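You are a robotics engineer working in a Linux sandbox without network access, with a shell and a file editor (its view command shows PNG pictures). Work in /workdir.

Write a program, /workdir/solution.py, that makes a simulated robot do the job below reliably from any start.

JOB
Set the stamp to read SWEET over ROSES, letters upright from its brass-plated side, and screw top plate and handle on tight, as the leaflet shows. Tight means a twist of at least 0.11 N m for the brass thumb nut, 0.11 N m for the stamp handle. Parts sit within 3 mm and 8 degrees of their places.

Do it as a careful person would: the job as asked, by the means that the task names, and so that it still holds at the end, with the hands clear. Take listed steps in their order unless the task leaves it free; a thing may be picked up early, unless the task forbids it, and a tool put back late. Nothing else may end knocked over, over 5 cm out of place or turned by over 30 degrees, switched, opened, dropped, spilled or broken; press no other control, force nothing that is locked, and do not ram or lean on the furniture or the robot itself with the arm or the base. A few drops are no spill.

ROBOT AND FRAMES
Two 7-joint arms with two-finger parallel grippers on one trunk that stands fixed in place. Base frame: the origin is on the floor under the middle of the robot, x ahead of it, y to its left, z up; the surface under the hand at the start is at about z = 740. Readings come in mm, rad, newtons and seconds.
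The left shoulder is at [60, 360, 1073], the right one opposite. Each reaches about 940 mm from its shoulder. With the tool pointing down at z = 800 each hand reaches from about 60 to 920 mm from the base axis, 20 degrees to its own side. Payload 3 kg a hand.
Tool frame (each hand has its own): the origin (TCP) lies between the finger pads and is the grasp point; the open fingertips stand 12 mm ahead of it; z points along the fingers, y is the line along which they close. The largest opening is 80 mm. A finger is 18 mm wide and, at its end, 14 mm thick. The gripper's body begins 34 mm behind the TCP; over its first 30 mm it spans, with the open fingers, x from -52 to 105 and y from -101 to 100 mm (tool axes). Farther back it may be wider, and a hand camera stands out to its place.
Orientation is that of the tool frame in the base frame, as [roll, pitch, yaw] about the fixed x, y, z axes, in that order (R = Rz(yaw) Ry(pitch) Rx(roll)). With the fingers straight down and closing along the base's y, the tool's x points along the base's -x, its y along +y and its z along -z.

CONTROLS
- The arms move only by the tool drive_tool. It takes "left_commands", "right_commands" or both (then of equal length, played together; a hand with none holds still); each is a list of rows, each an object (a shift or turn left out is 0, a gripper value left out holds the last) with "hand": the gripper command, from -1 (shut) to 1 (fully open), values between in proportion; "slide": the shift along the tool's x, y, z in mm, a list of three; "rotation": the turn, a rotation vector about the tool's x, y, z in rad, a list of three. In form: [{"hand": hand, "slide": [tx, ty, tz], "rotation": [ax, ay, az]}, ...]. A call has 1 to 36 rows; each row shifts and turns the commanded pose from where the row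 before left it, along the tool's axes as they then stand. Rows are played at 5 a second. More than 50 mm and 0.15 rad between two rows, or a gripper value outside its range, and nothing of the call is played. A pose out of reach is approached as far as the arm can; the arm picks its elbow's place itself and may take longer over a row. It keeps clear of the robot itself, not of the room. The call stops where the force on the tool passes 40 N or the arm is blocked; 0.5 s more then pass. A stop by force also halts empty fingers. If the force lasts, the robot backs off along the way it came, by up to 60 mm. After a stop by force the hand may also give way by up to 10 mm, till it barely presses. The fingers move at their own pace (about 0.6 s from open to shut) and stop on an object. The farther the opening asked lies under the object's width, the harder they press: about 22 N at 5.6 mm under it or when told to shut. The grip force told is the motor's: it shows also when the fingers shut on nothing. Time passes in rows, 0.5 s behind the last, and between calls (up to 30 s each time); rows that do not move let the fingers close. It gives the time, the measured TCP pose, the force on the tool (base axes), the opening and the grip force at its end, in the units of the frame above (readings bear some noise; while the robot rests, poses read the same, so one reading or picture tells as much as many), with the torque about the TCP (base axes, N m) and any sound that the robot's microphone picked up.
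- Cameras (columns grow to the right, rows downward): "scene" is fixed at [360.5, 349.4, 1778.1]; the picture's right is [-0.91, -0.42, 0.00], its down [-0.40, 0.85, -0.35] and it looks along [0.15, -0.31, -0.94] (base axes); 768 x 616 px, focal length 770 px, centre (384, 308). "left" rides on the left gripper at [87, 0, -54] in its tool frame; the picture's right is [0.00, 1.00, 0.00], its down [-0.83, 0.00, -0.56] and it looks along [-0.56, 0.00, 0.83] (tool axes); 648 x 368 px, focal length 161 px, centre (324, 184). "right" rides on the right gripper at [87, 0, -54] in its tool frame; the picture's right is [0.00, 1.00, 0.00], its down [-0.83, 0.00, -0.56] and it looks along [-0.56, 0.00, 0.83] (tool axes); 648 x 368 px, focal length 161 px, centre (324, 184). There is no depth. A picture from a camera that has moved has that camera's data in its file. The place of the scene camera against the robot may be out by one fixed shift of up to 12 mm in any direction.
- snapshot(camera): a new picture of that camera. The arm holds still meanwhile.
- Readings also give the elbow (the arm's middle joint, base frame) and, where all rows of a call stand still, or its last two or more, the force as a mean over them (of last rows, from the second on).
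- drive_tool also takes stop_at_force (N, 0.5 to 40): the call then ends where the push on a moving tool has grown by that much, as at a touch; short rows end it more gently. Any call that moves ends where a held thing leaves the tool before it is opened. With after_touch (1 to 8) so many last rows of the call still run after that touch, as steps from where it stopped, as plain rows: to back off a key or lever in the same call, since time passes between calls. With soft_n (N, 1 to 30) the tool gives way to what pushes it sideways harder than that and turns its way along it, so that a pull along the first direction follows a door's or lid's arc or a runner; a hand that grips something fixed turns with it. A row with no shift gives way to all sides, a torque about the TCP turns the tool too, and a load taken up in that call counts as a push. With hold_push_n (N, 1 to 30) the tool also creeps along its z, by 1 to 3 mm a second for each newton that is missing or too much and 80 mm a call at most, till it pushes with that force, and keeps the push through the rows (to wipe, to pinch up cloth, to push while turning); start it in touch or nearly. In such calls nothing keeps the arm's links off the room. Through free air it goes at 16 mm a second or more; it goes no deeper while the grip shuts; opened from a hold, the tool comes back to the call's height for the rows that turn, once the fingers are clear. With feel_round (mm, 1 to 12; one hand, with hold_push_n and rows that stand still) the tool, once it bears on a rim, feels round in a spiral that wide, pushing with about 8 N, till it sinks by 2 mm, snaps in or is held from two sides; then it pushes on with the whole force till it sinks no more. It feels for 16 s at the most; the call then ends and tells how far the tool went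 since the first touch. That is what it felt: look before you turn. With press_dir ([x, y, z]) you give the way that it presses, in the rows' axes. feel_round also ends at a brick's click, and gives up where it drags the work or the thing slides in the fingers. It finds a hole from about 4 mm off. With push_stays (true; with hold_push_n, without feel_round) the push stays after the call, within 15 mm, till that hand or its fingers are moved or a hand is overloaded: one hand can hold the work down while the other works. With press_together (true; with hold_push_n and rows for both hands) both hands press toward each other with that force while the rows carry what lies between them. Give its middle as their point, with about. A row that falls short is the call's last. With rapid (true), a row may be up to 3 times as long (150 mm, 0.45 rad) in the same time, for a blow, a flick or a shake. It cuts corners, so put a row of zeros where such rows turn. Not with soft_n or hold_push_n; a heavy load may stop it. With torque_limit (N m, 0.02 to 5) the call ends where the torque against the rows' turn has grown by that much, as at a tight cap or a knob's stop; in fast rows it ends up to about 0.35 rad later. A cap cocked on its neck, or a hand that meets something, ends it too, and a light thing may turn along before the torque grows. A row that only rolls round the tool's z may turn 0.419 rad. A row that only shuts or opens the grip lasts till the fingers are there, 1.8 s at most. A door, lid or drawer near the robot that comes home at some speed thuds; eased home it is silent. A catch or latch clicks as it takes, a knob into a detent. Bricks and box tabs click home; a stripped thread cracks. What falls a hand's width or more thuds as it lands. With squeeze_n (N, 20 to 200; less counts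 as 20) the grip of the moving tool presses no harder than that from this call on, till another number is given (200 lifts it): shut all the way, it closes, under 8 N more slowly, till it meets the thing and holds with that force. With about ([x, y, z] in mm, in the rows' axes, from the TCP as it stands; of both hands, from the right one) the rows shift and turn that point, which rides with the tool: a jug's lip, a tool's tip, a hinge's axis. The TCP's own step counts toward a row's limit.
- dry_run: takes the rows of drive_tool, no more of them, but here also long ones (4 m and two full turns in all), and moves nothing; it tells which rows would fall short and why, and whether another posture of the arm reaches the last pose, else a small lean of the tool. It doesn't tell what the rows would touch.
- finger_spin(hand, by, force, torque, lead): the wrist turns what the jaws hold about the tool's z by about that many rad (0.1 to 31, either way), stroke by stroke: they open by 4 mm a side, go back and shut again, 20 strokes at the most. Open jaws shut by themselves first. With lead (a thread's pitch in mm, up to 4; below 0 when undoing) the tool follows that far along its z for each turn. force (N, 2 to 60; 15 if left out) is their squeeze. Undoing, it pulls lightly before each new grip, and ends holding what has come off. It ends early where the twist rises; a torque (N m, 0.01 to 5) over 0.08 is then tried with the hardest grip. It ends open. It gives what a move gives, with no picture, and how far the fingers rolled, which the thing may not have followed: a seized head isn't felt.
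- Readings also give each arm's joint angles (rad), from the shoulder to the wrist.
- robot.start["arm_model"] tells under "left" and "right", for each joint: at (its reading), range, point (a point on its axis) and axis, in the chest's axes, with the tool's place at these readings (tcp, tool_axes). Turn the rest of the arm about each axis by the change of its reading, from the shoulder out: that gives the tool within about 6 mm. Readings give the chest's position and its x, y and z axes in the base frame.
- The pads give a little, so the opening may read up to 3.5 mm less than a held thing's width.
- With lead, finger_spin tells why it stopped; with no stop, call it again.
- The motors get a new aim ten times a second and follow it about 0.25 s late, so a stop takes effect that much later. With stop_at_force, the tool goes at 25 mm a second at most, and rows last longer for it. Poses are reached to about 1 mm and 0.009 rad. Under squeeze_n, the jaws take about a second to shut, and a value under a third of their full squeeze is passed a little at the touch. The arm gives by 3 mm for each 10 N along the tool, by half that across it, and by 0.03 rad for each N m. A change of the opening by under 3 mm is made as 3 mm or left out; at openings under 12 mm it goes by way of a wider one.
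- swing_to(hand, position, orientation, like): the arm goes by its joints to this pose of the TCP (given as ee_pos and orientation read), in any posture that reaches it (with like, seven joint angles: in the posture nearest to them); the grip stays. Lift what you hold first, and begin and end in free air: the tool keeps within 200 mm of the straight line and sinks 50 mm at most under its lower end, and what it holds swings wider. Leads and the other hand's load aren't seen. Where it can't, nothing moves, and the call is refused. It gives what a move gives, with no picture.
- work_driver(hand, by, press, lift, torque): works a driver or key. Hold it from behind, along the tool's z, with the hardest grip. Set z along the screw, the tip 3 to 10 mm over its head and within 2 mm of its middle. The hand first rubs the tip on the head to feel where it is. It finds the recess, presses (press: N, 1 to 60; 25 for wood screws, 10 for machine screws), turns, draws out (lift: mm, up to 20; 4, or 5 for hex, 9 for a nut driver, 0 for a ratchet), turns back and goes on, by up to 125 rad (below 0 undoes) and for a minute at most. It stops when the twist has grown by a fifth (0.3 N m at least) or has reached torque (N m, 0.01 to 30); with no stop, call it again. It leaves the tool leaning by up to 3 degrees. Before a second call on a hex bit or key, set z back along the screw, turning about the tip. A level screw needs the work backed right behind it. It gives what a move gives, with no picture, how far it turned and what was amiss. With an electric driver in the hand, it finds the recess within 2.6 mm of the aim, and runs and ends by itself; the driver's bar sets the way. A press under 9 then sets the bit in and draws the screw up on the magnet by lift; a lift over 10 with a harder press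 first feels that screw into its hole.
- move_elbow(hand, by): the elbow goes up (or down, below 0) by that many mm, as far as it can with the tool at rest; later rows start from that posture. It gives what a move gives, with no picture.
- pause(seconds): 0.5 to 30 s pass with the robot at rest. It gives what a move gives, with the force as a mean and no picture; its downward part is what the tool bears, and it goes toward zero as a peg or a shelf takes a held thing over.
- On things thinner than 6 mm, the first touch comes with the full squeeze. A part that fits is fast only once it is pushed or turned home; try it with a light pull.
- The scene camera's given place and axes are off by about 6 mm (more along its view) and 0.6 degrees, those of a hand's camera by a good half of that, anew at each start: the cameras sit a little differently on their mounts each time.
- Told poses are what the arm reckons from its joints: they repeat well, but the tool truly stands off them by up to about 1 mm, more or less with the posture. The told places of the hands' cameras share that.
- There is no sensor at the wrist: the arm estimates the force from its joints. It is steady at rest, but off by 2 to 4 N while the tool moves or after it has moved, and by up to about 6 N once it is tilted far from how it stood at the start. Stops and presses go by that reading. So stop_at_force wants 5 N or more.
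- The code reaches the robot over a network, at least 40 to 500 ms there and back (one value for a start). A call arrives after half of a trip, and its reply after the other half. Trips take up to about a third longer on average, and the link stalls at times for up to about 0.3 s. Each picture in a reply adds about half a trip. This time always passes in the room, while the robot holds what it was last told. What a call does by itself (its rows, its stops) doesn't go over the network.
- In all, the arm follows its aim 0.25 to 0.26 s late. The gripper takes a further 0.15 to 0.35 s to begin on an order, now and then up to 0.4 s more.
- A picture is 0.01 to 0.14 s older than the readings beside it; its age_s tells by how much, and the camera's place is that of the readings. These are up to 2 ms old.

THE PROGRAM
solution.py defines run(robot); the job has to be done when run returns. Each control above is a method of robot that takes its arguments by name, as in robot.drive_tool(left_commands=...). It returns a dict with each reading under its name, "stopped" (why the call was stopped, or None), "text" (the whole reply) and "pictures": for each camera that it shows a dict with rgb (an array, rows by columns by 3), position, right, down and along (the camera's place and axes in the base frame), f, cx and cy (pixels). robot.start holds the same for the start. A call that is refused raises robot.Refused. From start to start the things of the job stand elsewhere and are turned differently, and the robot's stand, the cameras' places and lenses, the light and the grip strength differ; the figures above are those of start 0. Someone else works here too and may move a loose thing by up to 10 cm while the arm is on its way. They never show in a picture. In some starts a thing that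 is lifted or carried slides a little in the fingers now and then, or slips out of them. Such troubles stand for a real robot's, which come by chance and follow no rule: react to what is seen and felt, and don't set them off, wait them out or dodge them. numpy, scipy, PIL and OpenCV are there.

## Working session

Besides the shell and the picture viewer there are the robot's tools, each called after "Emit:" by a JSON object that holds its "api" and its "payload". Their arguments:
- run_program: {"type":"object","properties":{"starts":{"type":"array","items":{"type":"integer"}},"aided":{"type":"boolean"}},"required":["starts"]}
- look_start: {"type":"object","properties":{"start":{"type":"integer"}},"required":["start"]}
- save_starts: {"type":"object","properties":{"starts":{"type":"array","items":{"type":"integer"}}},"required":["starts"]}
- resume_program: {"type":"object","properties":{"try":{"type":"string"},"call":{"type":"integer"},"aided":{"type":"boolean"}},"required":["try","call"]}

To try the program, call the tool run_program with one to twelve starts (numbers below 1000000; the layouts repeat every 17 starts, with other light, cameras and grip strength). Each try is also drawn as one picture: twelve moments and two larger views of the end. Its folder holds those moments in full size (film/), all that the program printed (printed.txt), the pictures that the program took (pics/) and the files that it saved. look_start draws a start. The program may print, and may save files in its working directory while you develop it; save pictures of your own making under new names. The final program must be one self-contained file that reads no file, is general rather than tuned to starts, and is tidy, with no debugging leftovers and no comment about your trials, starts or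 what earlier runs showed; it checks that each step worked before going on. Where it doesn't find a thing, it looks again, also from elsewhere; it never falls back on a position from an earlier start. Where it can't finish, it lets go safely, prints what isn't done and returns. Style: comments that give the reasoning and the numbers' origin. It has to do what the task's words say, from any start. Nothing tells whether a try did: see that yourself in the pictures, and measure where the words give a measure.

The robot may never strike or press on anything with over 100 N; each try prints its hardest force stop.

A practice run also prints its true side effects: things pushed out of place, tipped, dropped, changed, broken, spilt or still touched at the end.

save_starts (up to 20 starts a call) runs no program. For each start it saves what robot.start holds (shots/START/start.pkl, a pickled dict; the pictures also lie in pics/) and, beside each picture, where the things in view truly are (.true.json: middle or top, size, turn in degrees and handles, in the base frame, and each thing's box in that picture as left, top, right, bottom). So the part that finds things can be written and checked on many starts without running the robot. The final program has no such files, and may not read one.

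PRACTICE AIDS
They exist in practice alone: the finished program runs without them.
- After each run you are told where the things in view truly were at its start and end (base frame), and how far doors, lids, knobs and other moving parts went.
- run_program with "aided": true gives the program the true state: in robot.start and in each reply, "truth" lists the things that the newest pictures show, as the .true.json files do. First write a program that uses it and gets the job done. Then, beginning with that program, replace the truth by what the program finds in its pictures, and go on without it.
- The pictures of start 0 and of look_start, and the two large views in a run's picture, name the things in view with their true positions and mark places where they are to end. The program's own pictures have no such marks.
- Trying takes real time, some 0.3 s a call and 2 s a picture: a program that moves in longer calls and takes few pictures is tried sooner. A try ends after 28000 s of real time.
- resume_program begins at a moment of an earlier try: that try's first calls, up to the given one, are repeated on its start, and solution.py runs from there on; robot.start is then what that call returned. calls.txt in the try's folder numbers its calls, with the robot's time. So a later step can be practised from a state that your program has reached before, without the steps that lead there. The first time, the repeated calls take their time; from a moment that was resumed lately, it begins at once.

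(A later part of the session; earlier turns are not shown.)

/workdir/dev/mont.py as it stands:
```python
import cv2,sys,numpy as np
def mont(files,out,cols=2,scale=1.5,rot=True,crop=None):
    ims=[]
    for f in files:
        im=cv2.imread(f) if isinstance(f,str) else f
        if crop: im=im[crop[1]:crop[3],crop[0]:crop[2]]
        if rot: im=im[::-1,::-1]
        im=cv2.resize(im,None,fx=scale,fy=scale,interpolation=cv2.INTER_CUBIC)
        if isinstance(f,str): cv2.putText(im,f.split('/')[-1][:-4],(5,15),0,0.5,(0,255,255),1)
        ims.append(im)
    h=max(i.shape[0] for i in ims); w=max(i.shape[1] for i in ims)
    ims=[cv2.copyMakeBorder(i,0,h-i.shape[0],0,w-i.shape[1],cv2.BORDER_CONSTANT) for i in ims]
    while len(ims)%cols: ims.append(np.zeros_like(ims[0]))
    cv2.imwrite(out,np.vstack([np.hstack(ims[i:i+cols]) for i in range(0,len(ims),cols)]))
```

Emit:
{"api": "run_program", "payload": {"starts": [52,53,54,55,56,57,58,59,60,61,62,63], "aided": true}}

```text
start 52: the program ran to its end; ended at 1294 s after 520 calls; force stops 0; side effects: none; picture: runs/022_start52/film.png
truly, at the start (base frame, mm): letter block middle [589.0, -111.0, 765.0], turned 165.0 degrees; letter block middle [822.0, 387.0, 756.0], turned -21.0 degrees; letter block middle [745.0, -9.0, 765.0], turned 14.0 degrees; letter block middle [583.0, 215.0, 765.0], turned -16.0 degrees; letter block middle [494.0, 282.0, 765.0], turned 78.0 degrees; letter block middle [521.0, -17.0, 765.0], turned 174.0 degrees; letter block middle [687.0, -13.0, 765.0], turned -170.0 degrees; letter block middle [810.0, 350.0, 756.0], turned 180.0 degrees; letter block middle [641.0, -181.0, 765.0], turned -159.0 degrees; letter block middle [639.0, 450.0, 756.0], turned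 -105.0 degrees; clear top plate middle [547.0, 90.0, 764.0], turned -90.0 degrees; brass thumb nut middle [690.0, 462.0, 747.0], turned 30.0 degrees; brass thumb nut middle [439.0, 200.0, 747.0], turned -4.0 degrees; stamp handle middle [584.0, -173.0, 763.0], turned -166.0 degrees; stamp holder middle [672.0, 90.0, 773.0], turned -90.0 degrees; stamp project board middle [617.0, 90.0, 748.0], turned -90.0 degrees
truly, at the end (base frame, mm): letter block middle [689.0, 134.0, 767.0], turned -90.0 degrees; letter block middle [688.0, 112.0, 767.0], turned -90.0 degrees; letter block middle [654.0, 68.0, 767.0], turned -91.0 degrees; letter block middle [688.0, 90.0, 767.0], turned -91.0 degrees; letter block middle [688.0, 46.0, 767.0], turned -91.0 degrees; letter block middle [655.0, 134.0, 767.0], turned -91.0 degrees; letter block middle [655.0, 112.0, 767.0], turned -90.0 degrees; letter block middle [654.0, 46.0, 767.0], turned -91.0 degrees; letter block middle [689.0, 68.0, 767.0], turned -91.0 degrees; letter block middle [655.0, 90.0, 767.0], turned -90.0 degrees; clear top plate middle [672.0, 90.0, 790.0], turned -91.0 degrees; brass thumb nut middle [672.0, 157.0, 796.0], turned -11.0 degrees; brass thumb nut middle [671.0, 23.0, 796.0], turned -19.0 degrees; stamp handle middle [672.0, 90.0, 810.0], turned 45.0 degrees; floral cloth middle [744.0, -425.0, 766.0], its own corners [[788.0, -469.0, 740.0], [697.0, -563.0, 758.0], [612.0, -345.0, 740.0], [759.0, -243.0, 740.0]], 29% lying open; blue t-shirt middle [489.0, -869.0, 742.0], its own corners (two of the hem, then the upper outer ends) [[234.0, -741.0, 742.0], [286.0, -1070.0, 742.0], [641.0, -1100.0, 743.0], [562.0, -602.0, 743.0]], the middle of its top edge [689.0, -837.0, 742.0], 100% lying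 open
The stamp is set and screwed tight.

start 53: the program ran to its end; ended at 1208 s after 511 calls; force stops 0; side effects: none; picture: runs/022_start53/film.png
truly, at the start (base frame, mm): letter block middle [456.0, -238.0, 756.0], turned 96.0 degrees; letter block middle [561.0, 150.0, 765.0], turned 3.0 degrees; letter block middle [767.0, -380.0, 749.0], turned -36.0 degrees; letter block middle [613.0, 116.0, 765.0], turned -180.0 degrees; letter block middle [599.0, 75.0, 765.0], turned 92.0 degrees; letter block middle [595.0, -290.0, 765.0], turned 167.0 degrees; letter block middle [518.0, -211.0, 756.0], turned -21.0 degrees; letter block middle [790.0, 100.0, 765.0], turned -16.0 degrees; letter block middle [648.0, -268.0, 765.0], turned -178.0 degrees; letter block middle [778.0, -172.0, 765.0], turned 73.0 degrees; clear top plate middle [613.0, -117.0, 763.0], turned 83.0 degrees; brass thumb nut middle [559.0, 230.0, 756.0], turned -21.0 degrees; brass thumb nut middle [746.0, 298.0, 747.0], turned 57.0 degrees; stamp handle middle [476.0, -134.0, 753.0], turned -9.0 degrees; stamp project board middle [667.0, -60.0, 748.0], turned -90.0 degrees; stamp holder middle [722.0, -60.0, 773.0], turned -90.0 degrees
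truly, at the end (base frame, mm): letter block middle [711.0, -61.0, 767.0], turned -90.0 degrees; letter block middle [745.0, -39.0, 767.0], turned -90.0 degrees; letter block middle [711.0, -83.0, 767.0], turned -90.0 degrees; letter block middle [745.0, -83.0, 767.0], turned -91.0 degrees; letter block middle [745.0, -105.0, 767.0], turned -90.0 degrees; letter block middle [711.0, -17.0, 767.0], turned -90.0 degrees; letter block middle [711.0, -39.0, 767.0], turned -90.0 degrees; letter block middle [711.0, -105.0, 767.0], turned -90.0 degrees; letter block middle [745.0, -61.0, 767.0], turned -90.0 degrees; letter block middle [745.0, -17.0, 767.0], turned -91.0 degrees; clear top plate middle [728.0, -60.0, 790.0], turned 89.0 degrees; brass thumb nut middle [727.0, -127.0, 796.0], turned -62.0 degrees; brass thumb nut middle [728.0, 7.0, 796.0], turned 42.0 degrees; stamp handle middle [728.0, -60.0, 810.0], turned -106.0 degrees; floral cloth middle [794.0, -575.0, 766.0], its own corners [[837.0, -620.0, 740.0], [747.0, -714.0, 759.0], [662.0, -495.0, 740.0], [809.0, -394.0, 740.0]], 29% lying open
The stamp is set and screwed tight.

start 54: the program ran to its end; ended at 1340 s after 522 calls; force stops 0; side effects: none; picture: runs/022_start54/film.png
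truly, at the start (base frame, mm): letter block middle [870.0, -163.0, 756.0], turned 180.0 degrees; letter block middle [702.0, 308.0, 765.0], turned -87.0 degrees; letter block middle [705.0, -240.0, 765.0], turned 117.0 degrees; letter block middle [551.0, 265.0, 765.0], turned 69.0 degrees; letter block middle [496.0, 220.0, 765.0], turned 149.0 degrees; letter block middle [520.0, -76.0, 765.0], turned -54.0 degrees; letter block middle [659.0, -231.0, 765.0], turned 46.0 degrees; letter block middle [772.0, 365.0, 749.0], turned 55.0 degrees; letter block middle [570.0, -190.0, 765.0], turned -94.0 degrees; letter block middle [409.0, -56.0, 756.0], turned -105.0 degrees; clear top plate middle [547.0, 40.0, 764.0], turned -90.0 degrees; brass thumb nut middle [745.0, 155.0, 756.0], turned -129.0 degrees; brass thumb nut middle [527.0, 320.0, 756.0], turned 119.0 degrees; stamp handle middle [493.0, -168.0, 763.0], turned 53.0 degrees; stamp holder middle [672.0, 40.0, 773.0], turned -90.0 degrees; stamp project board middle [617.0, 40.0, 748.0], turned -90.0 degrees
truly, at the end (base frame, mm): letter block middle [657.0, -3.0, 767.0], turned -90.0 degrees; letter block middle [692.0, 63.0, 767.0], turned -90.0 degrees; letter block middle [658.0, 19.0, 767.0], turned -90.0 degrees; letter block middle [692.0, 19.0, 767.0], turned -90.0 degrees; letter block middle [691.0, -3.0, 767.0], turned -90.0 degrees; letter block middle [658.0, 86.0, 767.0], turned -90.0 degrees; letter block middle [658.0, 64.0, 767.0], turned -90.0 degrees; letter block middle [658.0, 42.0, 767.0], turned -90.0 degrees; letter block middle [692.0, 41.0, 767.0], turned -90.0 degrees; letter block middle [692.0, 85.0, 767.0], turned -90.0 degrees; clear top plate middle [674.0, 42.0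, 790.0], turned -90.0 degrees; brass thumb nut middle [675.0, 108.0, 796.0], turned 162.0 degrees; brass thumb nut middle [674.0, -26.0, 796.0], turned 57.0 degrees; stamp handle middle [674.0, 42.0, 810.0], turned -137.0 degrees; floral cloth middle [744.0, -475.0, 766.0], its own corners [[787.0, -520.0, 740.0], [697.0, -614.0, 758.0], [612.0, -395.0, 740.0], [759.0, -293.0, 740.0]], 29% lying open; blue t-shirt middle [488.0, -919.0, 742.0], its own corners (two of the hem, then the upper outer ends) [[233.0, -791.0, 742.0], [285.0, -1120.0, 742.0], [641.0, -1150.0, 743.0], [562.0, -652.0, 743.0]], the middle of its top edge [688.0, -887.0, 742.0], 100% lying open
The stamp is set and screwed tight.

start 55: the program ran to its end; ended at 1389 s after 589 calls; force stops 0; side effects: none; picture: runs/022_start55/film.png
truly, at the start (base frame, mm): letter block middle [516.0, -241.0, 765.0], turned 89.0 degrees; letter block middle [834.0, 208.0, 756.0], turned -112.0 degrees; letter block middle [684.0, -346.0, 765.0], turned 79.0 degrees; letter block middle [577.0, 149.0, 765.0], turned -42.0 degrees; letter block middle [538.0, 204.0, 765.0], turned 108.0 degrees; letter block middle [396.0, -240.0, 756.0], turned -62.0 degrees; letter block middle [720.0, -170.0, 765.0], turned -143.0 degrees; letter block middle [494.0, 120.0, 765.0], turned -96.0 degrees; letter block middle [499.0, -169.0, 765.0], turned -76.0 degrees; letter block middle [584.0, 50.0, 765.0], turned 0.0 degrees; clear top plate middle [547.0, -60.0, 764.0], turned -90.0 degrees; brass thumb nut middle [771.0, 295.0, 747.0], turned 13.0 degrees; brass thumb nut middle [734.0, 85.0, 756.0], turned 24.0 degrees; stamp handle middle [736.0, -338.0, 763.0], turned -78.0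 degrees; stamp holder middle [672.0, -60.0, 773.0], turned -90.0 degrees; stamp project board middle [617.0, -60.0, 748.0], turned -90.0 degrees
truly, at the end (base frame, mm): letter block middle [655.0, -104.0, 767.0], turned -90.0 degrees; letter block middle [688.0, -38.0, 767.0], turned -90.0 degrees; letter block middle [655.0, -82.0, 767.0], turned -90.0 degrees; letter block middle [689.0, -60.0, 767.0], turned -90.0 degrees; letter block middle [689.0, -104.0, 767.0], turned -90.0 degrees; letter block middle [655.0, -16.0, 767.0], turned -89.0 degrees; letter block middle [655.0, -38.0, 767.0], turned -90.0 degrees; letter block middle [688.0, -16.0, 767.0], turned -90.0 degrees; letter block middle [689.0, -82.0, 767.0], turned -90.0 degrees; letter block middle [655.0, -60.0, 767.0], turned -91.0 degrees; clear top plate middle [671.0, -60.0, 790.0], turned -90.0 degrees; brass thumb nut middle [672.0, 7.0, 796.0], turned -29.0 degrees; brass thumb nut middle [672.0, -127.0, 796.0], turned -77.0 degrees; stamp handle middle [671.0, -60.0, 810.0], turned 15.0 degrees; floral cloth middle [744.0, -575.0, 766.0], its own corners [[788.0, -619.0, 740.0], [697.0, -713.0, 758.0], [613.0, -495.0, 740.0], [759.0, -393.0, 740.0]], 29% lying open
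At letter 1 of ROSES: the block is not where it was.
The stamp is set and screwed tight.

start 56: the program ran to its end; ended at 1675 s after 559 calls; force stops 0; side effects: none; picture: runs/022_start56/film.png
truly, at the start (base frame, mm): letter block middle [418.0, -122.0, 756.0], turned -66.0 degrees; letter block middle [623.0, 94.0, 765.0], turned 129.0 degrees; letter block middle [469.0, -245.0, 749.0], turned 30.0 degrees; letter block middle [579.0, 202.0, 765.0], turned -144.0 degrees; letter block middle [877.0, 242.0, 756.0], turned 53.0 degrees; letter block middle [730.0, 137.0, 765.0], turned -137.0 degrees; letter block middle [845.0, -283.0, 756.0], turned 148.0 degrees; letter block middle [710.0, 334.0, 756.0], turned 22.0 degrees; letter block middle [540.0, -276.0, 765.0], turned -53.0 degrees; letter block middle [721.0, -165.0, 765.0], turned 84.0 degrees; clear top plate middle [547.0, -10.0, 764.0], turned -90.0 degrees; brass thumb nut middle [780.0, 236.0, 747.0], turned -31.0 degrees; brass thumb nut middle [518.0, 164.0, 756.0], turned -22.0 degrees; stamp handle middle [541.0, -227.0, 763.0], turned 14.0 degrees; stamp holder middle [672.0, -10.0, 773.0], turned -90.0 degrees; stamp project board middle [617.0, -10.0, 748.0], turned -90.0 degrees
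truly, at the end (base frame, mm): letter block middle [688.0, 34.0, 767.0], turned -91.0 degrees; letter block middle [688.0, 12.0, 767.0], turned -91.0 degrees; letter block middle [655.0, -31.0, 767.0], turned -91.0 degrees; letter block middle [688.0, -10.0, 767.0], turned -90.0 degrees; letter block middle [688.0, -54.0, 767.0], turned -90.0 degrees; letter block middle [655.0, 35.0, 767.0], turned -90.0 degrees; letter block middle [655.0, 13.0, 767.0], turned -90.0 degrees; letter block middle [655.0, -9.0, 767.0], turned -91.0 degrees; letter block middle [688.0, -32.0, 767.0], turned -90.0 degrees; letter block middle [655.0, -53.0, 767.0], turned -91.0 degrees; clear top plate middle [671.0, -9.0, 790.0], turned -90.0 degrees; brass thumb nut middle [672.0, 57.0, 796.0], turned -102.0 degrees; brass thumb nut middle [671.0, -77.0, 796.0], turned -66.0 degrees; stamp handle middle [671.0, -9.0, 810.0], turned -136.0 degrees; floral cloth middle [744.0, -525.0, 766.0], its own corners [[788.0, -569.0, 740.0], [697.0, -663.0, 758.0], [612.0, -445.0, 740.0], [759.0, -343.0, 740.0]], 29% lying open
The stamp is set and screwed tight.

start 57: the program ran to its end; ended at 1443 s after 905 calls; force stops 0; side effects: none; picture: runs/022_start57/film.png
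truly, at the start (base frame, mm): letter block middle [591.0, -89.0, 765.0], turned 97.0 degrees; letter block middle [682.0, 375.0, 765.0], turned -45.0 degrees; letter block middle [839.0, 56.0, 765.0], turned 4.0 degrees; letter block middle [723.0, 411.0, 765.0], turned -119.0 degrees; letter block middle [730.0, 503.0, 756.0], turned -87.0 degrees; letter block middle [836.0, -11.0, 765.0], turned 4.0 degrees; letter block middle [544.0, 38.0, 756.0], turned -28.0 degrees; letter block middle [662.0, 243.0, 765.0], turned 63.0 degrees; letter block middle [840.0, -130.0, 765.0], turned -151.0 degrees; letter block middle [546.0, 301.0, 749.0], turned -170.0 degrees; clear top plate middle [647.0, 140.0, 764.0], turned -90.0 degrees; brass thumb nut middle [621.0, 421.0, 756.0], turned 126.0 degrees; brass thumb nut middle [684.0, 316.0, 756.0], turned 149.0 degrees; stamp handle middle [665.0, 24.0, 763.0], turned 93.0 degrees; blue t-shirt middle [588.0, -819.0, 742.0], its own corners (two of the hem, then the upper outer ends) [[333.0, -691.0, 742.0], [385.0, -1020.0, 742.0], [741.0, -1050.0, 743.0], [662.0, -552.0, 743.0]], the middle of its top edge [788.0, -787.0, 742.0], 100% lying open
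truly, at the end (base frame, mm): letter block middle [789.0, 185.0, 767.0], turned -90.0 degrees; letter block middle [789.0, 163.0, 767.0], turned -90.0 degrees; letter block middle [789.0, 119.0, 767.0], turned -90.0 degrees; letter block middle [789.0, 141.0, 767.0], turned -90.0 degrees; letter block middle [789.0, 97.0, 767.0], turned -89.0 degrees; letter block middle [755.0, 185.0, 767.0], turned -90.0 degrees; letter block middle [755.0, 163.0, 767.0], turned -90.0 degrees; letter block middle [755.0, 140.0, 767.0], turned -90.0 degrees; letter block middle [755.0, 118.0, 767.0], turned -90.0 degrees; letter block middle [538.0, -143.0, 749.0], turned -168.0 degrees; clear top plate middle [647.0, 140.0, 764.0], turned -90.0 degrees; brass thumb nut middle [621.0, 421.0, 756.0], turned 126.0 degrees; brass thumb nut middle [684.0, 316.0, 756.0], turned 149.0 degrees; stamp handle middle [665.0, 24.0, 763.0], turned 93.0 degrees; blue t-shirt middle [588.0, -819.0, 742.0], its own corners (two of the hem, then the upper outer ends) [[333.0, -691.0, 742.0], [385.0, -1020.0, 742.0], [741.0, -1050.0, 743.0], [662.0, -552.0, 743.0]], the middle of its top edge [788.0, -787.0, 742.0], 100% lying open; floral cloth middle [844.0, -375.0, 766.0], its own corners [[887.0, -420.0, 740.0], [797.0, -514.0, 758.0], [712.0, -295.0, 740.0], [859.0, -193.0, 740.0]], 29% lying open
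At letter 2 of SWEET: the block is not where it was.
At letter 5 of ROSES: the block slipped out of the fingers.
At letter 5 of ROSES: its part was not found.
At letter 5 of ROSES: its part was not found.
At letter 5 of ROSES: its part was not found.
At letter 5 of ROSES: the block is not where it was.
At letter 5 of ROSES: its part was not found.
At letter 5 of ROSES: its part was not found.
Not done: letter 5 of ROSES, the top plate, the left thumb nut, the right thumb nut, the handle.

start 58: the program ran to its end; ended at 1336 s after 516 calls; force stops 0; side effects: none; picture: runs/022_start58/film.png
truly, at the start (base frame, mm): letter block middle [785.0, -294.0, 765.0], turned 148.0 degrees; letter block middle [790.0, 283.0, 765.0], turned -169.0 degrees; letter block middle [562.0, -148.0, 765.0], turned 131.0 degrees; letter block middle [544.0, 49.0, 765.0], turned -173.0 degrees; letter block middle [598.0, 272.0, 765.0], turned 81.0 degrees; letter block middle [778.0, -208.0, 765.0], turned -115.0 degrees; letter block middle [486.0, -125.0, 756.0], turned -26.0 degrees; letter block middle [789.0, -106.0, 765.0], turned -31.0 degrees; letter block middle [707.0, -305.0, 765.0], turned -17.0 degrees; letter block middle [640.0, 225.0, 765.0], turned 68.0 degrees; clear top plate middle [597.0, -10.0, 764.0], turned -90.0 degrees; brass thumb nut middle [579.0, 214.0, 756.0], turned -122.0 degrees; brass thumb nut middle [687.0, 319.0, 747.0], turned 84.0 degrees; stamp handle middle [504.0, -231.0, 753.0], turned -125.0 degrees; stamp holder middle [722.0, -10.0, 773.0], turned -90.0 degrees; stamp project board middle [667.0, -10.0, 748.0], turned -90.0 degrees
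truly, at the end (base frame, mm): letter block middle [705.0, -10.0, 767.0], turned -90.0 degrees; letter block middle [738.0, 12.0, 767.0], turned -89.0 degrees; letter block middle [705.0, -32.0, 767.0], turned -89.0 degrees; letter block middle [739.0, -10.0, 767.0], turned -89.0 degrees; letter block middle [739.0, -54.0, 767.0], turned -90.0 degrees; letter block middle [704.0, 34.0, 767.0], turned -89.0 degrees; letter block middle [705.0, 12.0, 767.0], turned -89.0 degrees; letter block middle [705.0, -54.0, 767.0], turned -90.0 degrees; letter block middle [739.0, -32.0, 767.0], turned -89.0 degrees; letter block middle [738.0, 34.0, 767.0], turned -89.0 degrees; clear top plate middle [722.0, -9.0, 790.0], turned -89.0 degrees; brass thumb nut middle [723.0, -77.0, 796.0], turned -164.0 degrees; brass thumb nut middle [721.0, 57.0, 796.0], turned 106.0 degrees; stamp handle middle [722.0, -9.0, 810.0], turned -136.0 degrees; floral cloth middle [794.0, -525.0, 766.0], its own corners [[838.0, -569.0, 740.0], [747.0, -663.0, 758.0], [662.0, -445.0, 740.0], [809.0, -343.0, 740.0]], 29% lying open
The stamp is set and screwed tight.

start 59: the program ran to its end; ended at 1249 s after 524 calls; force stops 0; side effects: none; picture: runs/022_start59/film.png
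truly, at the start (base frame, mm): letter block middle [548.0, -262.0, 765.0], turned -39.0 degrees; letter block middle [585.0, 107.0, 765.0], turned 149.0 degrees; letter block middle [783.0, -300.0, 765.0], turned 150.0 degrees; letter block middle [647.0, 354.0, 756.0], turned -162.0 degrees; letter block middle [556.0, 258.0, 765.0], turned -168.0 degrees; letter block middle [817.0, -197.0, 756.0], turned 28.0 degrees; letter block middle [779.0, -125.0, 765.0], turned -108.0 degrees; letter block middle [602.0, 204.0, 765.0], turned 171.0 degrees; letter block middle [698.0, -296.0, 765.0], turned 107.0 degrees; letter block middle [593.0, 241.0, 765.0], turned 124.0 degrees; clear top plate middle [597.0, -10.0, 764.0], turned -90.0 degrees; brass thumb nut middle [787.0, 165.0, 756.0], turned 114.0 degrees; brass thumb nut middle [539.0, -128.0, 756.0], turned 57.0 degrees; stamp handle middle [496.0, 117.0, 753.0], turned -171.0 degrees; stamp project board middle [667.0, -10.0, 748.0], turned -90.0 degrees; stamp holder middle [722.0, -10.0, 773.0], turned -90.0 degrees
truly, at the end (base frame, mm): letter block middle [705.0, -11.0, 767.0], turned -90.0 degrees; letter block middle [738.0, 12.0, 767.0], turned -89.0 degrees; letter block middle [738.0, -10.0, 767.0], turned -89.0 degrees; letter block middle [705.0, -33.0, 767.0], turned -90.0 degrees; letter block middle [739.0, -54.0, 767.0], turned -89.0 degrees; letter block middle [704.0, 33.0, 767.0], turned -89.0 degrees; letter block middle [705.0, 11.0, 767.0], turned -89.0 degrees; letter block middle [738.0, 34.0, 767.0], turned -89.0 degrees; letter block middle [739.0, -32.0, 767.0], turned -89.0 degrees; letter block middle [705.0, -55.0, 767.0], turned -90.0 degrees; clear top plate middle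 [721.0, -11.0, 790.0], turned -89.0 degrees; brass thumb nut middle [722.0, -77.0, 796.0], turned 15.0 degrees; brass thumb nut middle [721.0, 57.0, 796.0], turned 80.0 degrees; stamp handle middle [721.0, -11.0, 810.0], turned 76.0 degrees; floral cloth middle [794.0, -525.0, 766.0], its own corners [[838.0, -569.0, 740.0], [747.0, -663.0, 758.0], [662.0, -445.0, 740.0], [809.0, -343.0, 740.0]], 29% lying open
The stamp is set and screwed tight.

start 60: the program ran to its end; ended at 2244 s after 1021 calls; force stops 0; side effects: none; picture: runs/022_start60/film.png
truly, at the start (base frame, mm): letter block middle [908.0, -245.0, 756.0], turned 20.0 degrees; letter block middle [609.0, 335.0, 749.0], turned 150.0 degrees; letter block middle [776.0, -301.0, 765.0], turned -33.0 degrees; letter block middle [632.0, 187.0, 765.0], turned 74.0 degrees; letter block middle [778.0, 264.0, 765.0], turned -24.0 degrees; letter block middle [502.0, -230.0, 756.0], turned 25.0 degrees; letter block middle [640.0, -128.0, 765.0], turned -116.0 degrees; letter block middle [744.0, -117.0, 765.0], turned 0.0 degrees; letter block middle [783.0, -86.0, 765.0], turned 99.0 degrees; letter block middle [694.0, 259.0, 765.0], turned -172.0 degrees; clear top plate middle [622.0, 20.0, 762.0], turned 89.0 degrees; brass thumb nut middle [635.0, 270.0, 756.0], turned -175.0 degrees; brass thumb nut middle [787.0, 102.0, 756.0], turned 47.0 degrees; stamp handle middle [579.0, -240.0, 763.0], turned -159.0 degrees; stamp project board middle [667.0, -10.0, 748.0], turned -90.0 degrees; stamp holder middle [722.0, -10.0, 773.0], turned -90.0 degrees
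truly, at the end (base frame, mm): letter block middle [706.0, -55.0, 767.0], turned -89.0 degrees; letter block middle [739.0, 11.0, 767.0], turned -89.0 degrees; letter block middle [739.0, -10.0, 767.0], turned -88.0 degrees; letter block middle [706.0, -33.0, 767.0], turned -89.0 degrees; letter block middle [740.0, -54.0, 767.0], turned -89.0 degrees; letter block middle [705.0, 33.0, 767.0], turned -89.0 degrees; letter block middle [705.0, 11.0, 767.0], turned -89.0 degrees; letter block middle [705.0, -11.0, 767.0], turned -89.0 degrees; letter block middle [740.0, -32.0, 767.0], turned -89.0 degrees; letter block middle [739.0, 33.0, 767.0], turned -89.0 degrees; clear top plate middle [723.0, -10.0, 790.0], turned 91.0 degrees; brass thumb nut middle [722.0, 57.0, 796.0], turned 178.0 degrees; brass thumb nut middle [723.0, -77.0, 796.0], turned -56.0 degrees; stamp handle middle [723.0, -10.0, 810.0], turned -108.0 degrees; floral cloth middle [794.0, -525.0, 766.0], its own corners [[837.0, -570.0, 740.0], [747.0, -664.0, 759.0], [662.0, -445.0, 740.0], [809.0, -343.0, 740.0]], 29% lying open
At letter 2 of SWEET: its part was not found.
At letter 2 of SWEET: its part was not found.
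At letter 2 of SWEET: its part was not found.
At the right thumb nut: the thumb nut slipped out of the fingers.
At the handle: the handle slipped out of the fingers.
At the handle: the handle slipped out of the fingers.
The stamp is set and screwed tight.

start 61: the program ran to its end; ended at 2711 s after 1276 calls; force stops 0; side effects: none; picture: runs/022_start61/film.png
truly, at the start (base frame, mm): letter block middle [741.0, -239.0, 765.0], turned 40.0 degrees; letter block middle [653.0, 209.0, 765.0], turned -13.0 degrees; letter block middle [467.0, -203.0, 749.0], turned 34.0 degrees; letter block middle [555.0, 202.0, 765.0], turned -68.0 degrees; letter block middle [709.0, 302.0, 756.0], turned 174.0 degrees; letter block middle [459.0, -296.0, 749.0], turned 157.0 degrees; letter block middle [599.0, -151.0, 765.0], turned -1.0 degrees; letter block middle [506.0, 109.0, 765.0], turned 166.0 degrees; letter block middle [597.0, -196.0, 765.0], turned 54.0 degrees; letter block middle [619.0, 44.0, 765.0], turned -107.0 degrees; clear top plate middle [547.0, -60.0, 764.0], turned -90.0 degrees; brass thumb nut middle [609.0, 225.0, 756.0], turned -107.0 degrees; brass thumb nut middle [450.0, -135.0, 747.0], turned 99.0 degrees; stamp handle middle [408.0, 71.0, 753.0], turned -7.0 degrees; stamp holder middle [672.0, -60.0, 773.0], turned -90.0 degrees; stamp project board middle [617.0, -60.0, 748.0], turned -90.0 degrees
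truly, at the end (base frame, mm): letter block middle [655.0, -104.0, 767.0], turned -90.0 degrees; letter block middle [689.0, -38.0, 767.0], turned -90.0 degrees; letter block middle [655.0, -82.0, 767.0], turned -90.0 degrees; letter block middle [688.0, -60.0, 767.0], turned -90.0 degrees; letter block middle [688.0, -104.0, 767.0], turned -90.0 degrees; letter block middle [655.0, -16.0, 767.0], turned -91.0 degrees; letter block middle [655.0, -38.0, 767.0], turned -90.0 degrees; letter block middle [689.0, -16.0, 767.0], turned -90.0 degrees; letter block middle [688.0, -82.0, 767.0], turned -90.0 degrees; letter block middle [655.0, -60.0, 767.0], turned -90.0 degrees; clear top plate middle [671.0, -60.0, 790.0], turned -90.0 degrees; brass thumb nut middle [672.0, 7.0, 796.0], turned -118.0 degrees; brass thumb nut middle [549.0, -41.0, 758.0], turned -6.0 degrees; stamp handle middle [408.0, 71.0, 753.0], turned -7.0 degrees; floral cloth middle [744.0, -575.0, 766.0], its own corners [[788.0, -619.0, 740.0], [697.0, -713.0, 758.0], [613.0, -495.0, 740.0], [759.0, -393.0, 740.0]], 29% lying open
At letter 1 of SWEET: the block is not where it was.
At letter 4 of ROSES: the block slipped out of the fingers.
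At the left thumb nut: the thumb nut slipped out of the fingers.
At the right thumb nut: the thumb nut slipped out of the fingers.
At the right thumb nut: the grip on the thumb nut failed.
At the right thumb nut: its part could not be got ready.
At the right thumb nut: its part could not be got ready.
At the right thumb nut: its part could not be got ready.
Not done: the right thumb nut, the handle.

start 62: the program ran to its end; ended at 1318 s after 495 calls; force stops 0; side effects: none; picture: runs/022_start62/film.png
truly, at the start (base frame, mm): letter block middle [662.0, -292.0, 765.0], turned -82.0 degrees; letter block middle [619.0, 241.0, 765.0], turned 159.0 degrees; letter block middle [564.0, -272.0, 765.0], turned -170.0 degrees; letter block middle [658.0, -90.0, 765.0], turned 62.0 degrees; letter block middle [597.0, 179.0, 765.0], turned 108.0 degrees; letter block middle [733.0, -307.0, 765.0], turned -173.0 degrees; letter block middle [774.0, 123.0, 765.0], turned -55.0 degrees; letter block middle [595.0, 99.0, 765.0], turned -74.0 degrees; letter block middle [576.0, -128.0, 765.0], turned -75.0 degrees; letter block middle [540.0, 117.0, 765.0], turned -120.0 degrees; clear top plate middle [597.0, -10.0, 764.0], turned -90.0 degrees; brass thumb nut middle [647.0, 281.0, 756.0], turned 112.0 degrees; brass thumb nut middle [583.0, 248.0, 756.0], turned 97.0 degrees; stamp handle middle [622.0, -219.0, 763.0], turned 4.0 degrees; stamp holder middle [722.0, -10.0, 773.0], turned -90.0 degrees; stamp project board middle [667.0, -10.0, 748.0], turned -90.0 degrees
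truly, at the end (base frame, mm): letter block middle [704.0, -54.0, 767.0], turned -90.0 degrees; letter block middle [738.0, 12.0, 767.0], turned -90.0 degrees; letter block middle [704.0, -32.0, 767.0], turned -90.0 degrees; letter block middle [738.0, -33.0, 767.0], turned -90.0 degrees; letter block middle [738.0, -55.0, 767.0], turned -91.0 degrees; letter block middle [705.0, 34.0, 767.0], turned -91.0 degrees; letter block middle [704.0, 12.0, 767.0], turned -90.0 degrees; letter block middle [738.0, 34.0, 767.0], turned -90.0 degrees; letter block middle [738.0, -10.0, 767.0], turned -90.0 degrees; letter block middle [704.0, -10.0, 767.0], turned -91.0 degrees; clear top plate middle [722.0, -9.0, 790.0], turned -90.0 degrees; brass thumb nut middle [722.0, 57.0, 796.0], turned 102.0 degrees; brass thumb nut middle [721.0, -77.0, 796.0], turned 62.0 degrees; stamp handle middle [722.0, -9.0, 810.0], turned 45.0 degrees; floral cloth middle [794.0, -525.0, 766.0], its own corners [[838.0, -569.0, 740.0], [747.0, -663.0, 758.0], [662.0, -445.0, 740.0], [809.0, -343.0, 740.0]], 29% lying open
The stamp is set and screwed tight.

start 63: the program ran to its end; ended at 1386 s after 526 calls; force stops 0; side effects: none; picture: runs/022_start63/film.png
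truly, at the start (base frame, mm): letter block middle [575.0, -190.0, 765.0], turned -66.0 degrees; letter block middle [740.0, 295.0, 765.0], turned -114.0 degrees; letter block middle [607.0, -17.0, 765.0], turned 10.0 degrees; letter block middle [561.0, 279.0, 765.0], turned -153.0 degrees; letter block middle [515.0, 384.0, 765.0], turned 105.0 degrees; letter block middle [585.0, -120.0, 765.0], turned -35.0 degrees; letter block middle [453.0, 13.0, 749.0], turned -101.0 degrees; letter block middle [643.0, 360.0, 765.0], turned -54.0 degrees; letter block middle [540.0, -29.0, 765.0], turned -89.0 degrees; letter block middle [698.0, 382.0, 765.0], turned -167.0 degrees; clear top plate middle [547.0, 90.0, 764.0], turned -90.0 degrees; brass thumb nut middle [465.0, 189.0, 747.0], turned -98.0 degrees; brass thumb nut middle [604.0, 422.0, 747.0], turned -76.0 degrees; stamp handle middle [535.0, -89.0, 763.0], turned 104.0 degrees; stamp project board middle [617.0, 90.0, 748.0], turned -90.0 degrees; stamp holder middle [672.0, 90.0, 773.0], turned -90.0 degrees
truly, at the end (base frame, mm): letter block middle [655.0, 46.0, 767.0], turned -90.0 degrees; letter block middle [688.0, 112.0, 767.0], turned -90.0 degrees; letter block middle [688.0, 68.0, 767.0], turned -89.0 degrees; letter block middle [655.0, 67.0, 767.0], turned -90.0 degrees; letter block middle [689.0, 46.0, 767.0], turned -90.0 degrees; letter block middle [654.0, 134.0, 767.0], turned -90.0 degrees; letter block middle [654.0, 112.0, 767.0], turned -90.0 degrees; letter block middle [688.0, 134.0, 767.0], turned -90.0 degrees; letter block middle [688.0, 90.0, 767.0], turned -90.0 degrees; letter block middle [654.0, 89.0, 767.0], turned -90.0 degrees; clear top plate middle [670.0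, 90.0, 790.0], turned -90.0 degrees; brass thumb nut middle [671.0, 23.0, 796.0], turned 161.0 degrees; brass thumb nut middle [671.0, 157.0, 796.0], turned -56.0 degrees; stamp handle middle [670.0, 90.0, 810.0], turned 45.0 degrees; floral cloth middle [744.0, -425.0, 766.0], its own corners [[788.0, -469.0, 740.0], [697.0, -563.0, 758.0], [612.0, -345.0, 740.0], [759.0, -243.0, 740.0]], 29% lying open; blue t-shirt middle [489.0, -869.0, 742.0], its own corners (two of the hem, then the upper outer ends) [[234.0, -741.0, 742.0], [286.0, -1070.0, 742.0], [641.0, -1100.0, 743.0], [562.0, -602.0, 743.0]], the middle of its top edge [689.0, -837.0, 742.0], 100% lying open
The stamp is set and screwed tight.
```

```bash
cd /workdir; cat dev/lib.py; cat dev/t13.py; grep -n "survey\|MISHAP" runs/022_start57/trace.txt runs/022_start60/trace.txt | cut -c1-330 | sed 's/\[array.*//'
```

```text
import sys,pickle,time,os,glob,json
SRC=[f for f in sorted(glob.glob('/workdir/src/*.py'))]
exec(''.join(open(f).read() for f in SRC))
sys.path.insert(0,'/workdir/dev')
from mont import mont
np.set_printoptions(suppress=True,precision=2,linewidth=170)
def load(run):
    if not os.path.exists(run): run=sorted(glob.glob(f'/workdir/runs/{run}'))[-1]
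    out=[]
    for r in pickle.load(open(run+'/log.pkl','rb')):
        p=dict(r['meta']); p['rgb']=cv2.imdecode(r['png'],1)
        v=View(p,r['tool'],r['opening'],r['mount']); v.arm=r['arm']; v.truth=r['truth']; v.who=r['who']; v.clock=r['clock']; v.joints=r['joints']
        out.append(v)
    return out
def bgr(v): return np.ascontiguousarray(v.rgb[...,::-1])
def survey(run):
    V=load(run); out={}
    kit=find_kit(V[:2])
    for a in('left','right'):
        W=[v for v in V[2:] if v.arm==a]; S=W[:10]
        m,k,sh=calibrate(S,at_height(kit,TABLE_Z))
        for v in W: v.set_mount(m); v.kit=k; v.mount=m
        out[a]=(k,S,W[10:])
    T=[]
    for v in V:
        for t in v.truth or []:
            if not any(t['name']==o['name'] and np.linalg.norm(np.subtract(t['centre'],o['centre']))<4 for o in T): T.append(t)
    return out,T
def cached(run):
    f='/workdir/dev/cache_'+run+'.pkl'
    if not os.path.exists(f):
        o,T=survey(run); pickle.dump({a:(k,S[0].mount) for a,(k,S,C) in o.items()},open(f,'wb'))
    c=pickle.load(open(f,'rb')); V=load(run); out={}
    for a,(k,m) in c.items():
        W=[v for v in V[2:] if v.arm==a]
        for v in W: v.set_mount(m); v.kit=k; v.mount=m
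        out[a]=(k,W[:10],W[10:])
    T=[]
    for v in V:
        for t in v.truth or []:
            if not any(t['name']==o['name'] and np.linalg.norm(np.subtract(t['centre'],o['centre']))<4 for o in T): T.append(t)
    return out,T
def labelled(run):
    """truth at start with letters, from the longest listing"""
    V=load(run); best=None; T=[]
    import re
    s=int(run.split('start')[-1])%17
    from lay import truth
    lists=[json.load(open(f))['things'] for f in glob.glob(f'/workdir/shots/{s}/pics/*.true.json')]+[v.truth for v in V if v.truth]
    L=max(lists,key=lambda l:sum(t['name']=='letter block' for t in l))
    B=[t for t in L if t['name']=='letter block']; assert len(B)==10
    return [(np.array(t['centre']),l) for t,l in zip(B,'SWEETROSES')]
def show(v,parts,c,half=30,sc=6,ev=True):
    p=v.project(c); x0,y0=int(p[0])-half,int(p[1])-half
    im=window(v.rgb,np.array([x0,y0]),(2*half,2*half)).astype(float); im=np.clip(im*230/max(np.percentile(im,99),1),0,255).astype(np.uint8)
    im=cv2.resize(im[...,::-1],None,fx=sc,fy=sc,interpolation=cv2.INTER_CUBIC)
    out=[im]
    if ev:
        e=window(v.evidence,np.array([x0,y0]),(2*half,2*half)); out.append(cv2.resize((e*127+127).astype(np.uint8),None,fx=sc,fy=sc,interpolation=cv2.INTER_NEAREST))
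    for im in out:
      for part in parts:
        for pts,_ in part.kind.pieces:
            q=(v.project(carry(part.pose,pts))-(x0,y0)+.5)*sc-.5
            cv2.polylines(im,[cv2.convexHull(q.astype(np.int32))],True,(255,255,0),1)
    return np.vstack(out)
def tour_of(run,lo):
    V=load(run); out=[]
    hi=lo
    while hi<len(V) and 'tour' in V[hi].who and (hi==lo or not(V[hi].arm=='left' and V[hi-1].arm=='right')): hi+=1
    J=pickle.load(open(glob.glob(f'/workdir/runs/{run}')[0]+'/jobs.pkl','rb')); L=pickle.load(open(glob.glob(f'/workdir/runs/{run}')[0]+'/log.pkl','rb'))
    ks=[k for k in J if k>=L[hi-1]['call']]; j=J[min(ks) if ks else max(J)]
    for a,m in zip(('left','right'),j['mounts']):
        W=[v for v in V[lo:hi] if v.arm==a]
        for v in W: v.set_mount(m)
        out.append(W)
    j['leaflet']=[Box(*b) for b in j['leaflet']]
    T=[]
    for v in V[lo:hi]:
        for t in v.truth or []:
            if 'tilt' in t and not any(t['name']==o['name'] and np.linalg.norm(np.subtract(t['centre'],o['centre']))<4 for o in T): T.append(t)
    return out,j,T
def last_tour(run):
    V=load(run); lo=max(i for i,v in enumerate(V) if 'tour' in v.who and v.arm=='left' and not('tour' in V[i-1].who and V[i-1].arm=='left'))
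    (Lv,Rv),j,T=tour_of(run,lo); ex=V[lo+20:]
    for v in ex:
        v.set_mount(j['mounts'][v.arm=='right'])
        for t in v.truth or []:
            if 'tilt' in t and not any(t['name']==o['name'] and np.linalg.norm(np.subtract(t['centre'],o['centre']))<4 for o in T): T.append(t)
    return Lv,Rv,ex,j,[t for t in T if not t['name'].startswith(('stamp pro','stamp hol','stamp lea','floral'))]
NAME={'block':'block','thumb nut':'b nut','handle':'andle','top plate':'plate'}
def data(run):
    if run.startswith('019'):
        Lv,Rv,ex,j,T=last_tour(run); return Lv,Rv,j['kit'],j['leaflet'],STEPS[:j['done']],T
    if ':' in run:
        (Lv,Rv),j,T=tour_of(run.split(':')[0],int(run.split(':')[1])); return Lv,Rv,j['kit'],j['leaflet'],STEPS[:j['done']],[t for t in T if t['name'][-5:] in NAME.values()]
    o,T=cached(run); return o['left'][1],o['right'][1],o['right'][0],None,[],[t for t in T if t['name'][-5:] in NAME.values()]
def prepare(run):
    Lv,Rv,kit,lf,done,T=data(run); VV=Lv+Rv
    for W in (Lv,Rv):
        m,k,sh=calibrate(W,kit)
        for v in W: v.correct(kit@inv(k))
    if lf is None: lf,_=find_surroundings(VV,kit)
    fitted=[Part(s.kind,kit@s.seat) for s in done]
    for v in VV: weigh_colours(v,kit,[b for p in fitted for b in p.boxes()],lf)
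    for p in fitted: explain(VV,p)
    return VV,kit,fitted,T
# perception on tours: t13.py [drop|old|RUN:lo ...]
exec(open('dev/lib.py').read())
_rb=read_block; SC=[]
def read_block(*a):
    b=_rb(*a); SC.append(b); return b
def one(run):
    VV,kit,fitted,T=prepare(run); del SC[:]; t0=time.time()
    found=find_parts(VV,[s.moved(kit) for s in SHELVES]); t1=time.time()-t0
    bad=[]; left=[t for t in T if t['name'][-5:]!='plate']; real=[]
    for p in found:
        t=min(T,key=lambda t:np.linalg.norm(t['centre']-p.middle)); e=np.linalg.norm(t['centre']-p.middle)
        if e<8 and t in left: left.remove(t)
        if p.letter: real.append(p.score)
        if e>4 or t['name'][-5:]!=NAME[p.kind.name] or abs(np.degrees(p.tilt)-t['tilt'])>15 or (p.kind is LETTER and t['tilt']<5 and not p.letter):
            bad.append(f"{p.kind.name}{p.letter or ''}~{np.degrees(p.tilt):.0f}{np.round(carry(inv(kit),p.middle)).astype(int)} s{p.score:.2f} (T {t['name'][-5:]}~{t['tilt']} e{e:.0f})")
    false=[b.score for b in SC if not any(t['name'][-5:]=='block' and t['tilt']<10 and np.linalg.norm((t['centre']-b.middle)[:2])<6 for t in T)]
    print(run,len(found),f'{t1:.0f}s reads {len(SC)} real {min(real):.2f} false {max(false+[0]):.2f}','BAD',bad,'MISSED',[f"{t['name'][-5:]}~{t['tilt']}{np.round(carry(inv(kit),t['centre'])).astype(int)}" for t in left],flush=True)
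if __name__=='__main__':
    from multiprocessing import Pool
    cv2.setNumThreads(1); runs=[]
    for a in sys.argv[1:]:
        runs+=[f'019_start{s}' for s in (6,15,0,2,3,4)]+['018_start14:26','018_start13:66'] if a=='drop' else [os.path.basename(f)[6:-4] for f in sorted(glob.glob('dev/cache_*'))] if a=='old' else [a]
    Pool(2).map(one,runs,1)
runs/022_start57/trace.txt:3:[ 60   90.8] survey [771.86 140.29 740.  ] ['T[730 504]', 'W[682 375]', 'S[662 243]', 'E[722 411]', 'E[ 840 -129]', 'E[839  56]', 'O[544  38]', 'S[591 -88]', 'R[837 -11]', 'handl~1.6[666  24]', 'block~1.6[545 301]', 'thumb[621 421]', 'thumb[684 316]', 'top p[647 141]'] 
runs/022_start57/trace.txt:17:[ 86  158.1] !!! MISHAP in confirm the block is not where it was
runs/022_start57/trace.txt:18:[159  239.6] survey [771.77 140.39 740.  ] ['T[730 503]', 'E[722 411]', 'E[ 840 -129]', 'S[662 244]', 'W[612 340]', 'O[544  38]', 'E[839  56]', 'R[836 -11]', 'handl~1.6[666  24]', 'block~1.6[545 301]', 'thumb[621 422]', 'thumb[684 316]', 'top p[647 140]'] 
runs/022_start57/trace.txt:127:[427  669.7] !!! MISHAP in cross the block slipped out of the fingers
runs/022_start57/trace.txt:128:[499  756.8] survey [771.94 140.41 740.  ] ['handl~1.6[666  24]', 'block~1.6[ 539 -143]', 'thumb[621 422]', 'thumb[684 316]', 'top p[647 140]'] 
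runs/022_start57/trace.txt:132:[502  790.6] !!! MISHAP in choose its part was not found
runs/022_start57/trace.txt:133:[576  876.7] survey [771.95 140.56 740.  ] ['handl~1.6[666  25]', 'block~1.6[ 539 -143]', 'thumb[621 421]', 'thumb[684 316]', 'top p[647 140]'] 
runs/022_start57/trace.txt:137:[579  910.6] !!! MISHAP in choose its part was not found
runs/022_start57/trace.txt:140:[659 1012.7] survey [772.03 140.57 740.  ] ['handl~1.6[666  25]', 'block~1.6[ 539 -143]', 'thumb[621 422]', 'thumb[684 316]', 'top p[647 140]'] 
runs/022_start57/trace.txt:144:[662 1047.5] !!! MISHAP in choose its part was not found
runs/022_start57/trace.txt:145:[736 1138.2] survey [771.72 140.52 740.  ] ['handl~1.6[666  25]', 'block~1.6[ 539 -143]', 'thumb[621 421]', 'thumb[684 316]', 'block[ 856 -206]', 'top p[647 140]'] 
runs/022_start57/trace.txt:153:[743 1178.4] !!! MISHAP in confirm the block is not where it was
runs/022_start57/trace.txt:157:[816 1267.1] survey [771.79 140.45 740.  ] ['handl~1.6[666  24]', 'block~1.6[ 538 -143]', 'thumb[621 422]', 'thumb[684 316]', 'top p[647 141]'] 
runs/022_start57/trace.txt:161:[819 1301.1] !!! MISHAP in choose its part was not found
runs/022_start57/trace.txt:164:[898 1402.1] survey [772.11 140.28 740.  ] ['handl~1.6[666  24]', 'block~1.6[ 539 -143]', 'thumb[621 421]', 'thumb[684 316]', 'top p[647 140]'] 
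runs/022_start57/trace.txt:168:[901 1437.2] !!! MISHAP in choose its part was not found
runs/022_start60/trace.txt:3:[ 60   87.7] survey [722.29 -10.17 740.  ] ['E[632 187]', 'O[ 640 -128]', 'E[ 777 -301]', 'R[ 502 -230]', 'T[778 264]', 'S[ 745 -117]', 'S[694 259]', 'E[784 -86]', 'S[ 908 -245]', 'handl~1.6[ 579 -239]', 'block~1.6[610 336]', 'thumb[635 270]', 'thumb[787 102]', 'top p~0.2[622  20]'] 
runs/022_start60/trace.txt:17:[ 86  156.0] !!! MISHAP in choose its part was not found
runs/022_start60/trace.txt:18:[158  249.0] survey [722.26 -10.23 740.  ] ['E[632 187]', 'E[ 777 -301]', 'O[ 640 -128]', 'R[ 502 -230]', 'T[778 263]', 'E[783 -86]', 'S[ 744 -117]', 'S[ 908 -245]', 'handl~1.6[ 579 -239]', 'block~1.6[610 335]', 'thumb[636 270]', 'thumb[787 102]', 'top p~0.2[623  20]'] 
runs/022_start60/trace.txt:22:[162  287.1] !!! MISHAP in choose its part was not found
runs/022_start60/trace.txt:23:[234  379.5] survey [722.26 -10.17 740.  ] ['E[632 187]', 'O[ 640 -128]', 'E[ 776 -301]', 'T[778 264]', 'R[ 502 -230]', 'S[ 745 -117]', 'E[784 -86]', 'S[ 908 -245]', 'handl~1.6[ 579 -239]', 'block~1.6[610 335]', 'thumb[635 270]', 'thumb[787 102]', 'top p~0.2[622  20]'] 
runs/022_start60/trace.txt:27:[238  419.1] !!! MISHAP in choose its part was not found
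runs/022_start60/trace.txt:30:[317  522.9] survey [722.19 -10.19 740.  ] ['E[632 187]', 'O[ 640 -128]', 'E[ 776 -301]', 'T[778 264]', 'R[ 502 -230]', 'S[ 744 -117]', 'E[783 -86]', 'S[ 908 -245]', 'handl~1.6[ 579 -239]', 'block~1.6[610 336]', 'thumb[636 270]', 'thumb[787 102]', 'top p~0.2[622  20]'] 
runs/022_start60/trace.txt:166:[681 1361.0] !!! MISHAP in insert the thumb nut slipped out of the fingers
runs/022_start60/trace.txt:167:[753 1454.0] survey [722.37 -10.38 740.  ] ['handl~1.6[ 579 -239]', 'thumb[724 -77]'] 
runs/022_start60/trace.txt:183:[808 1786.4] !!! MISHAP in cross the handle slipped out of the fingers
runs/022_start60/trace.txt:184:[879 1880.6] survey [722.49 -10.45 740.  ] ['handl~1.4[ 579 -243]', 'block~1.6[ 819 -358]'] 
runs/022_start60/trace.txt:196:[908 1957.5] !!! MISHAP in cross the handle slipped out of the fingers
runs/022_start60/trace.txt:197:[982 2052.6] survey [722.55 -10.5  740.  ] ['handl[436  37]'] 
```

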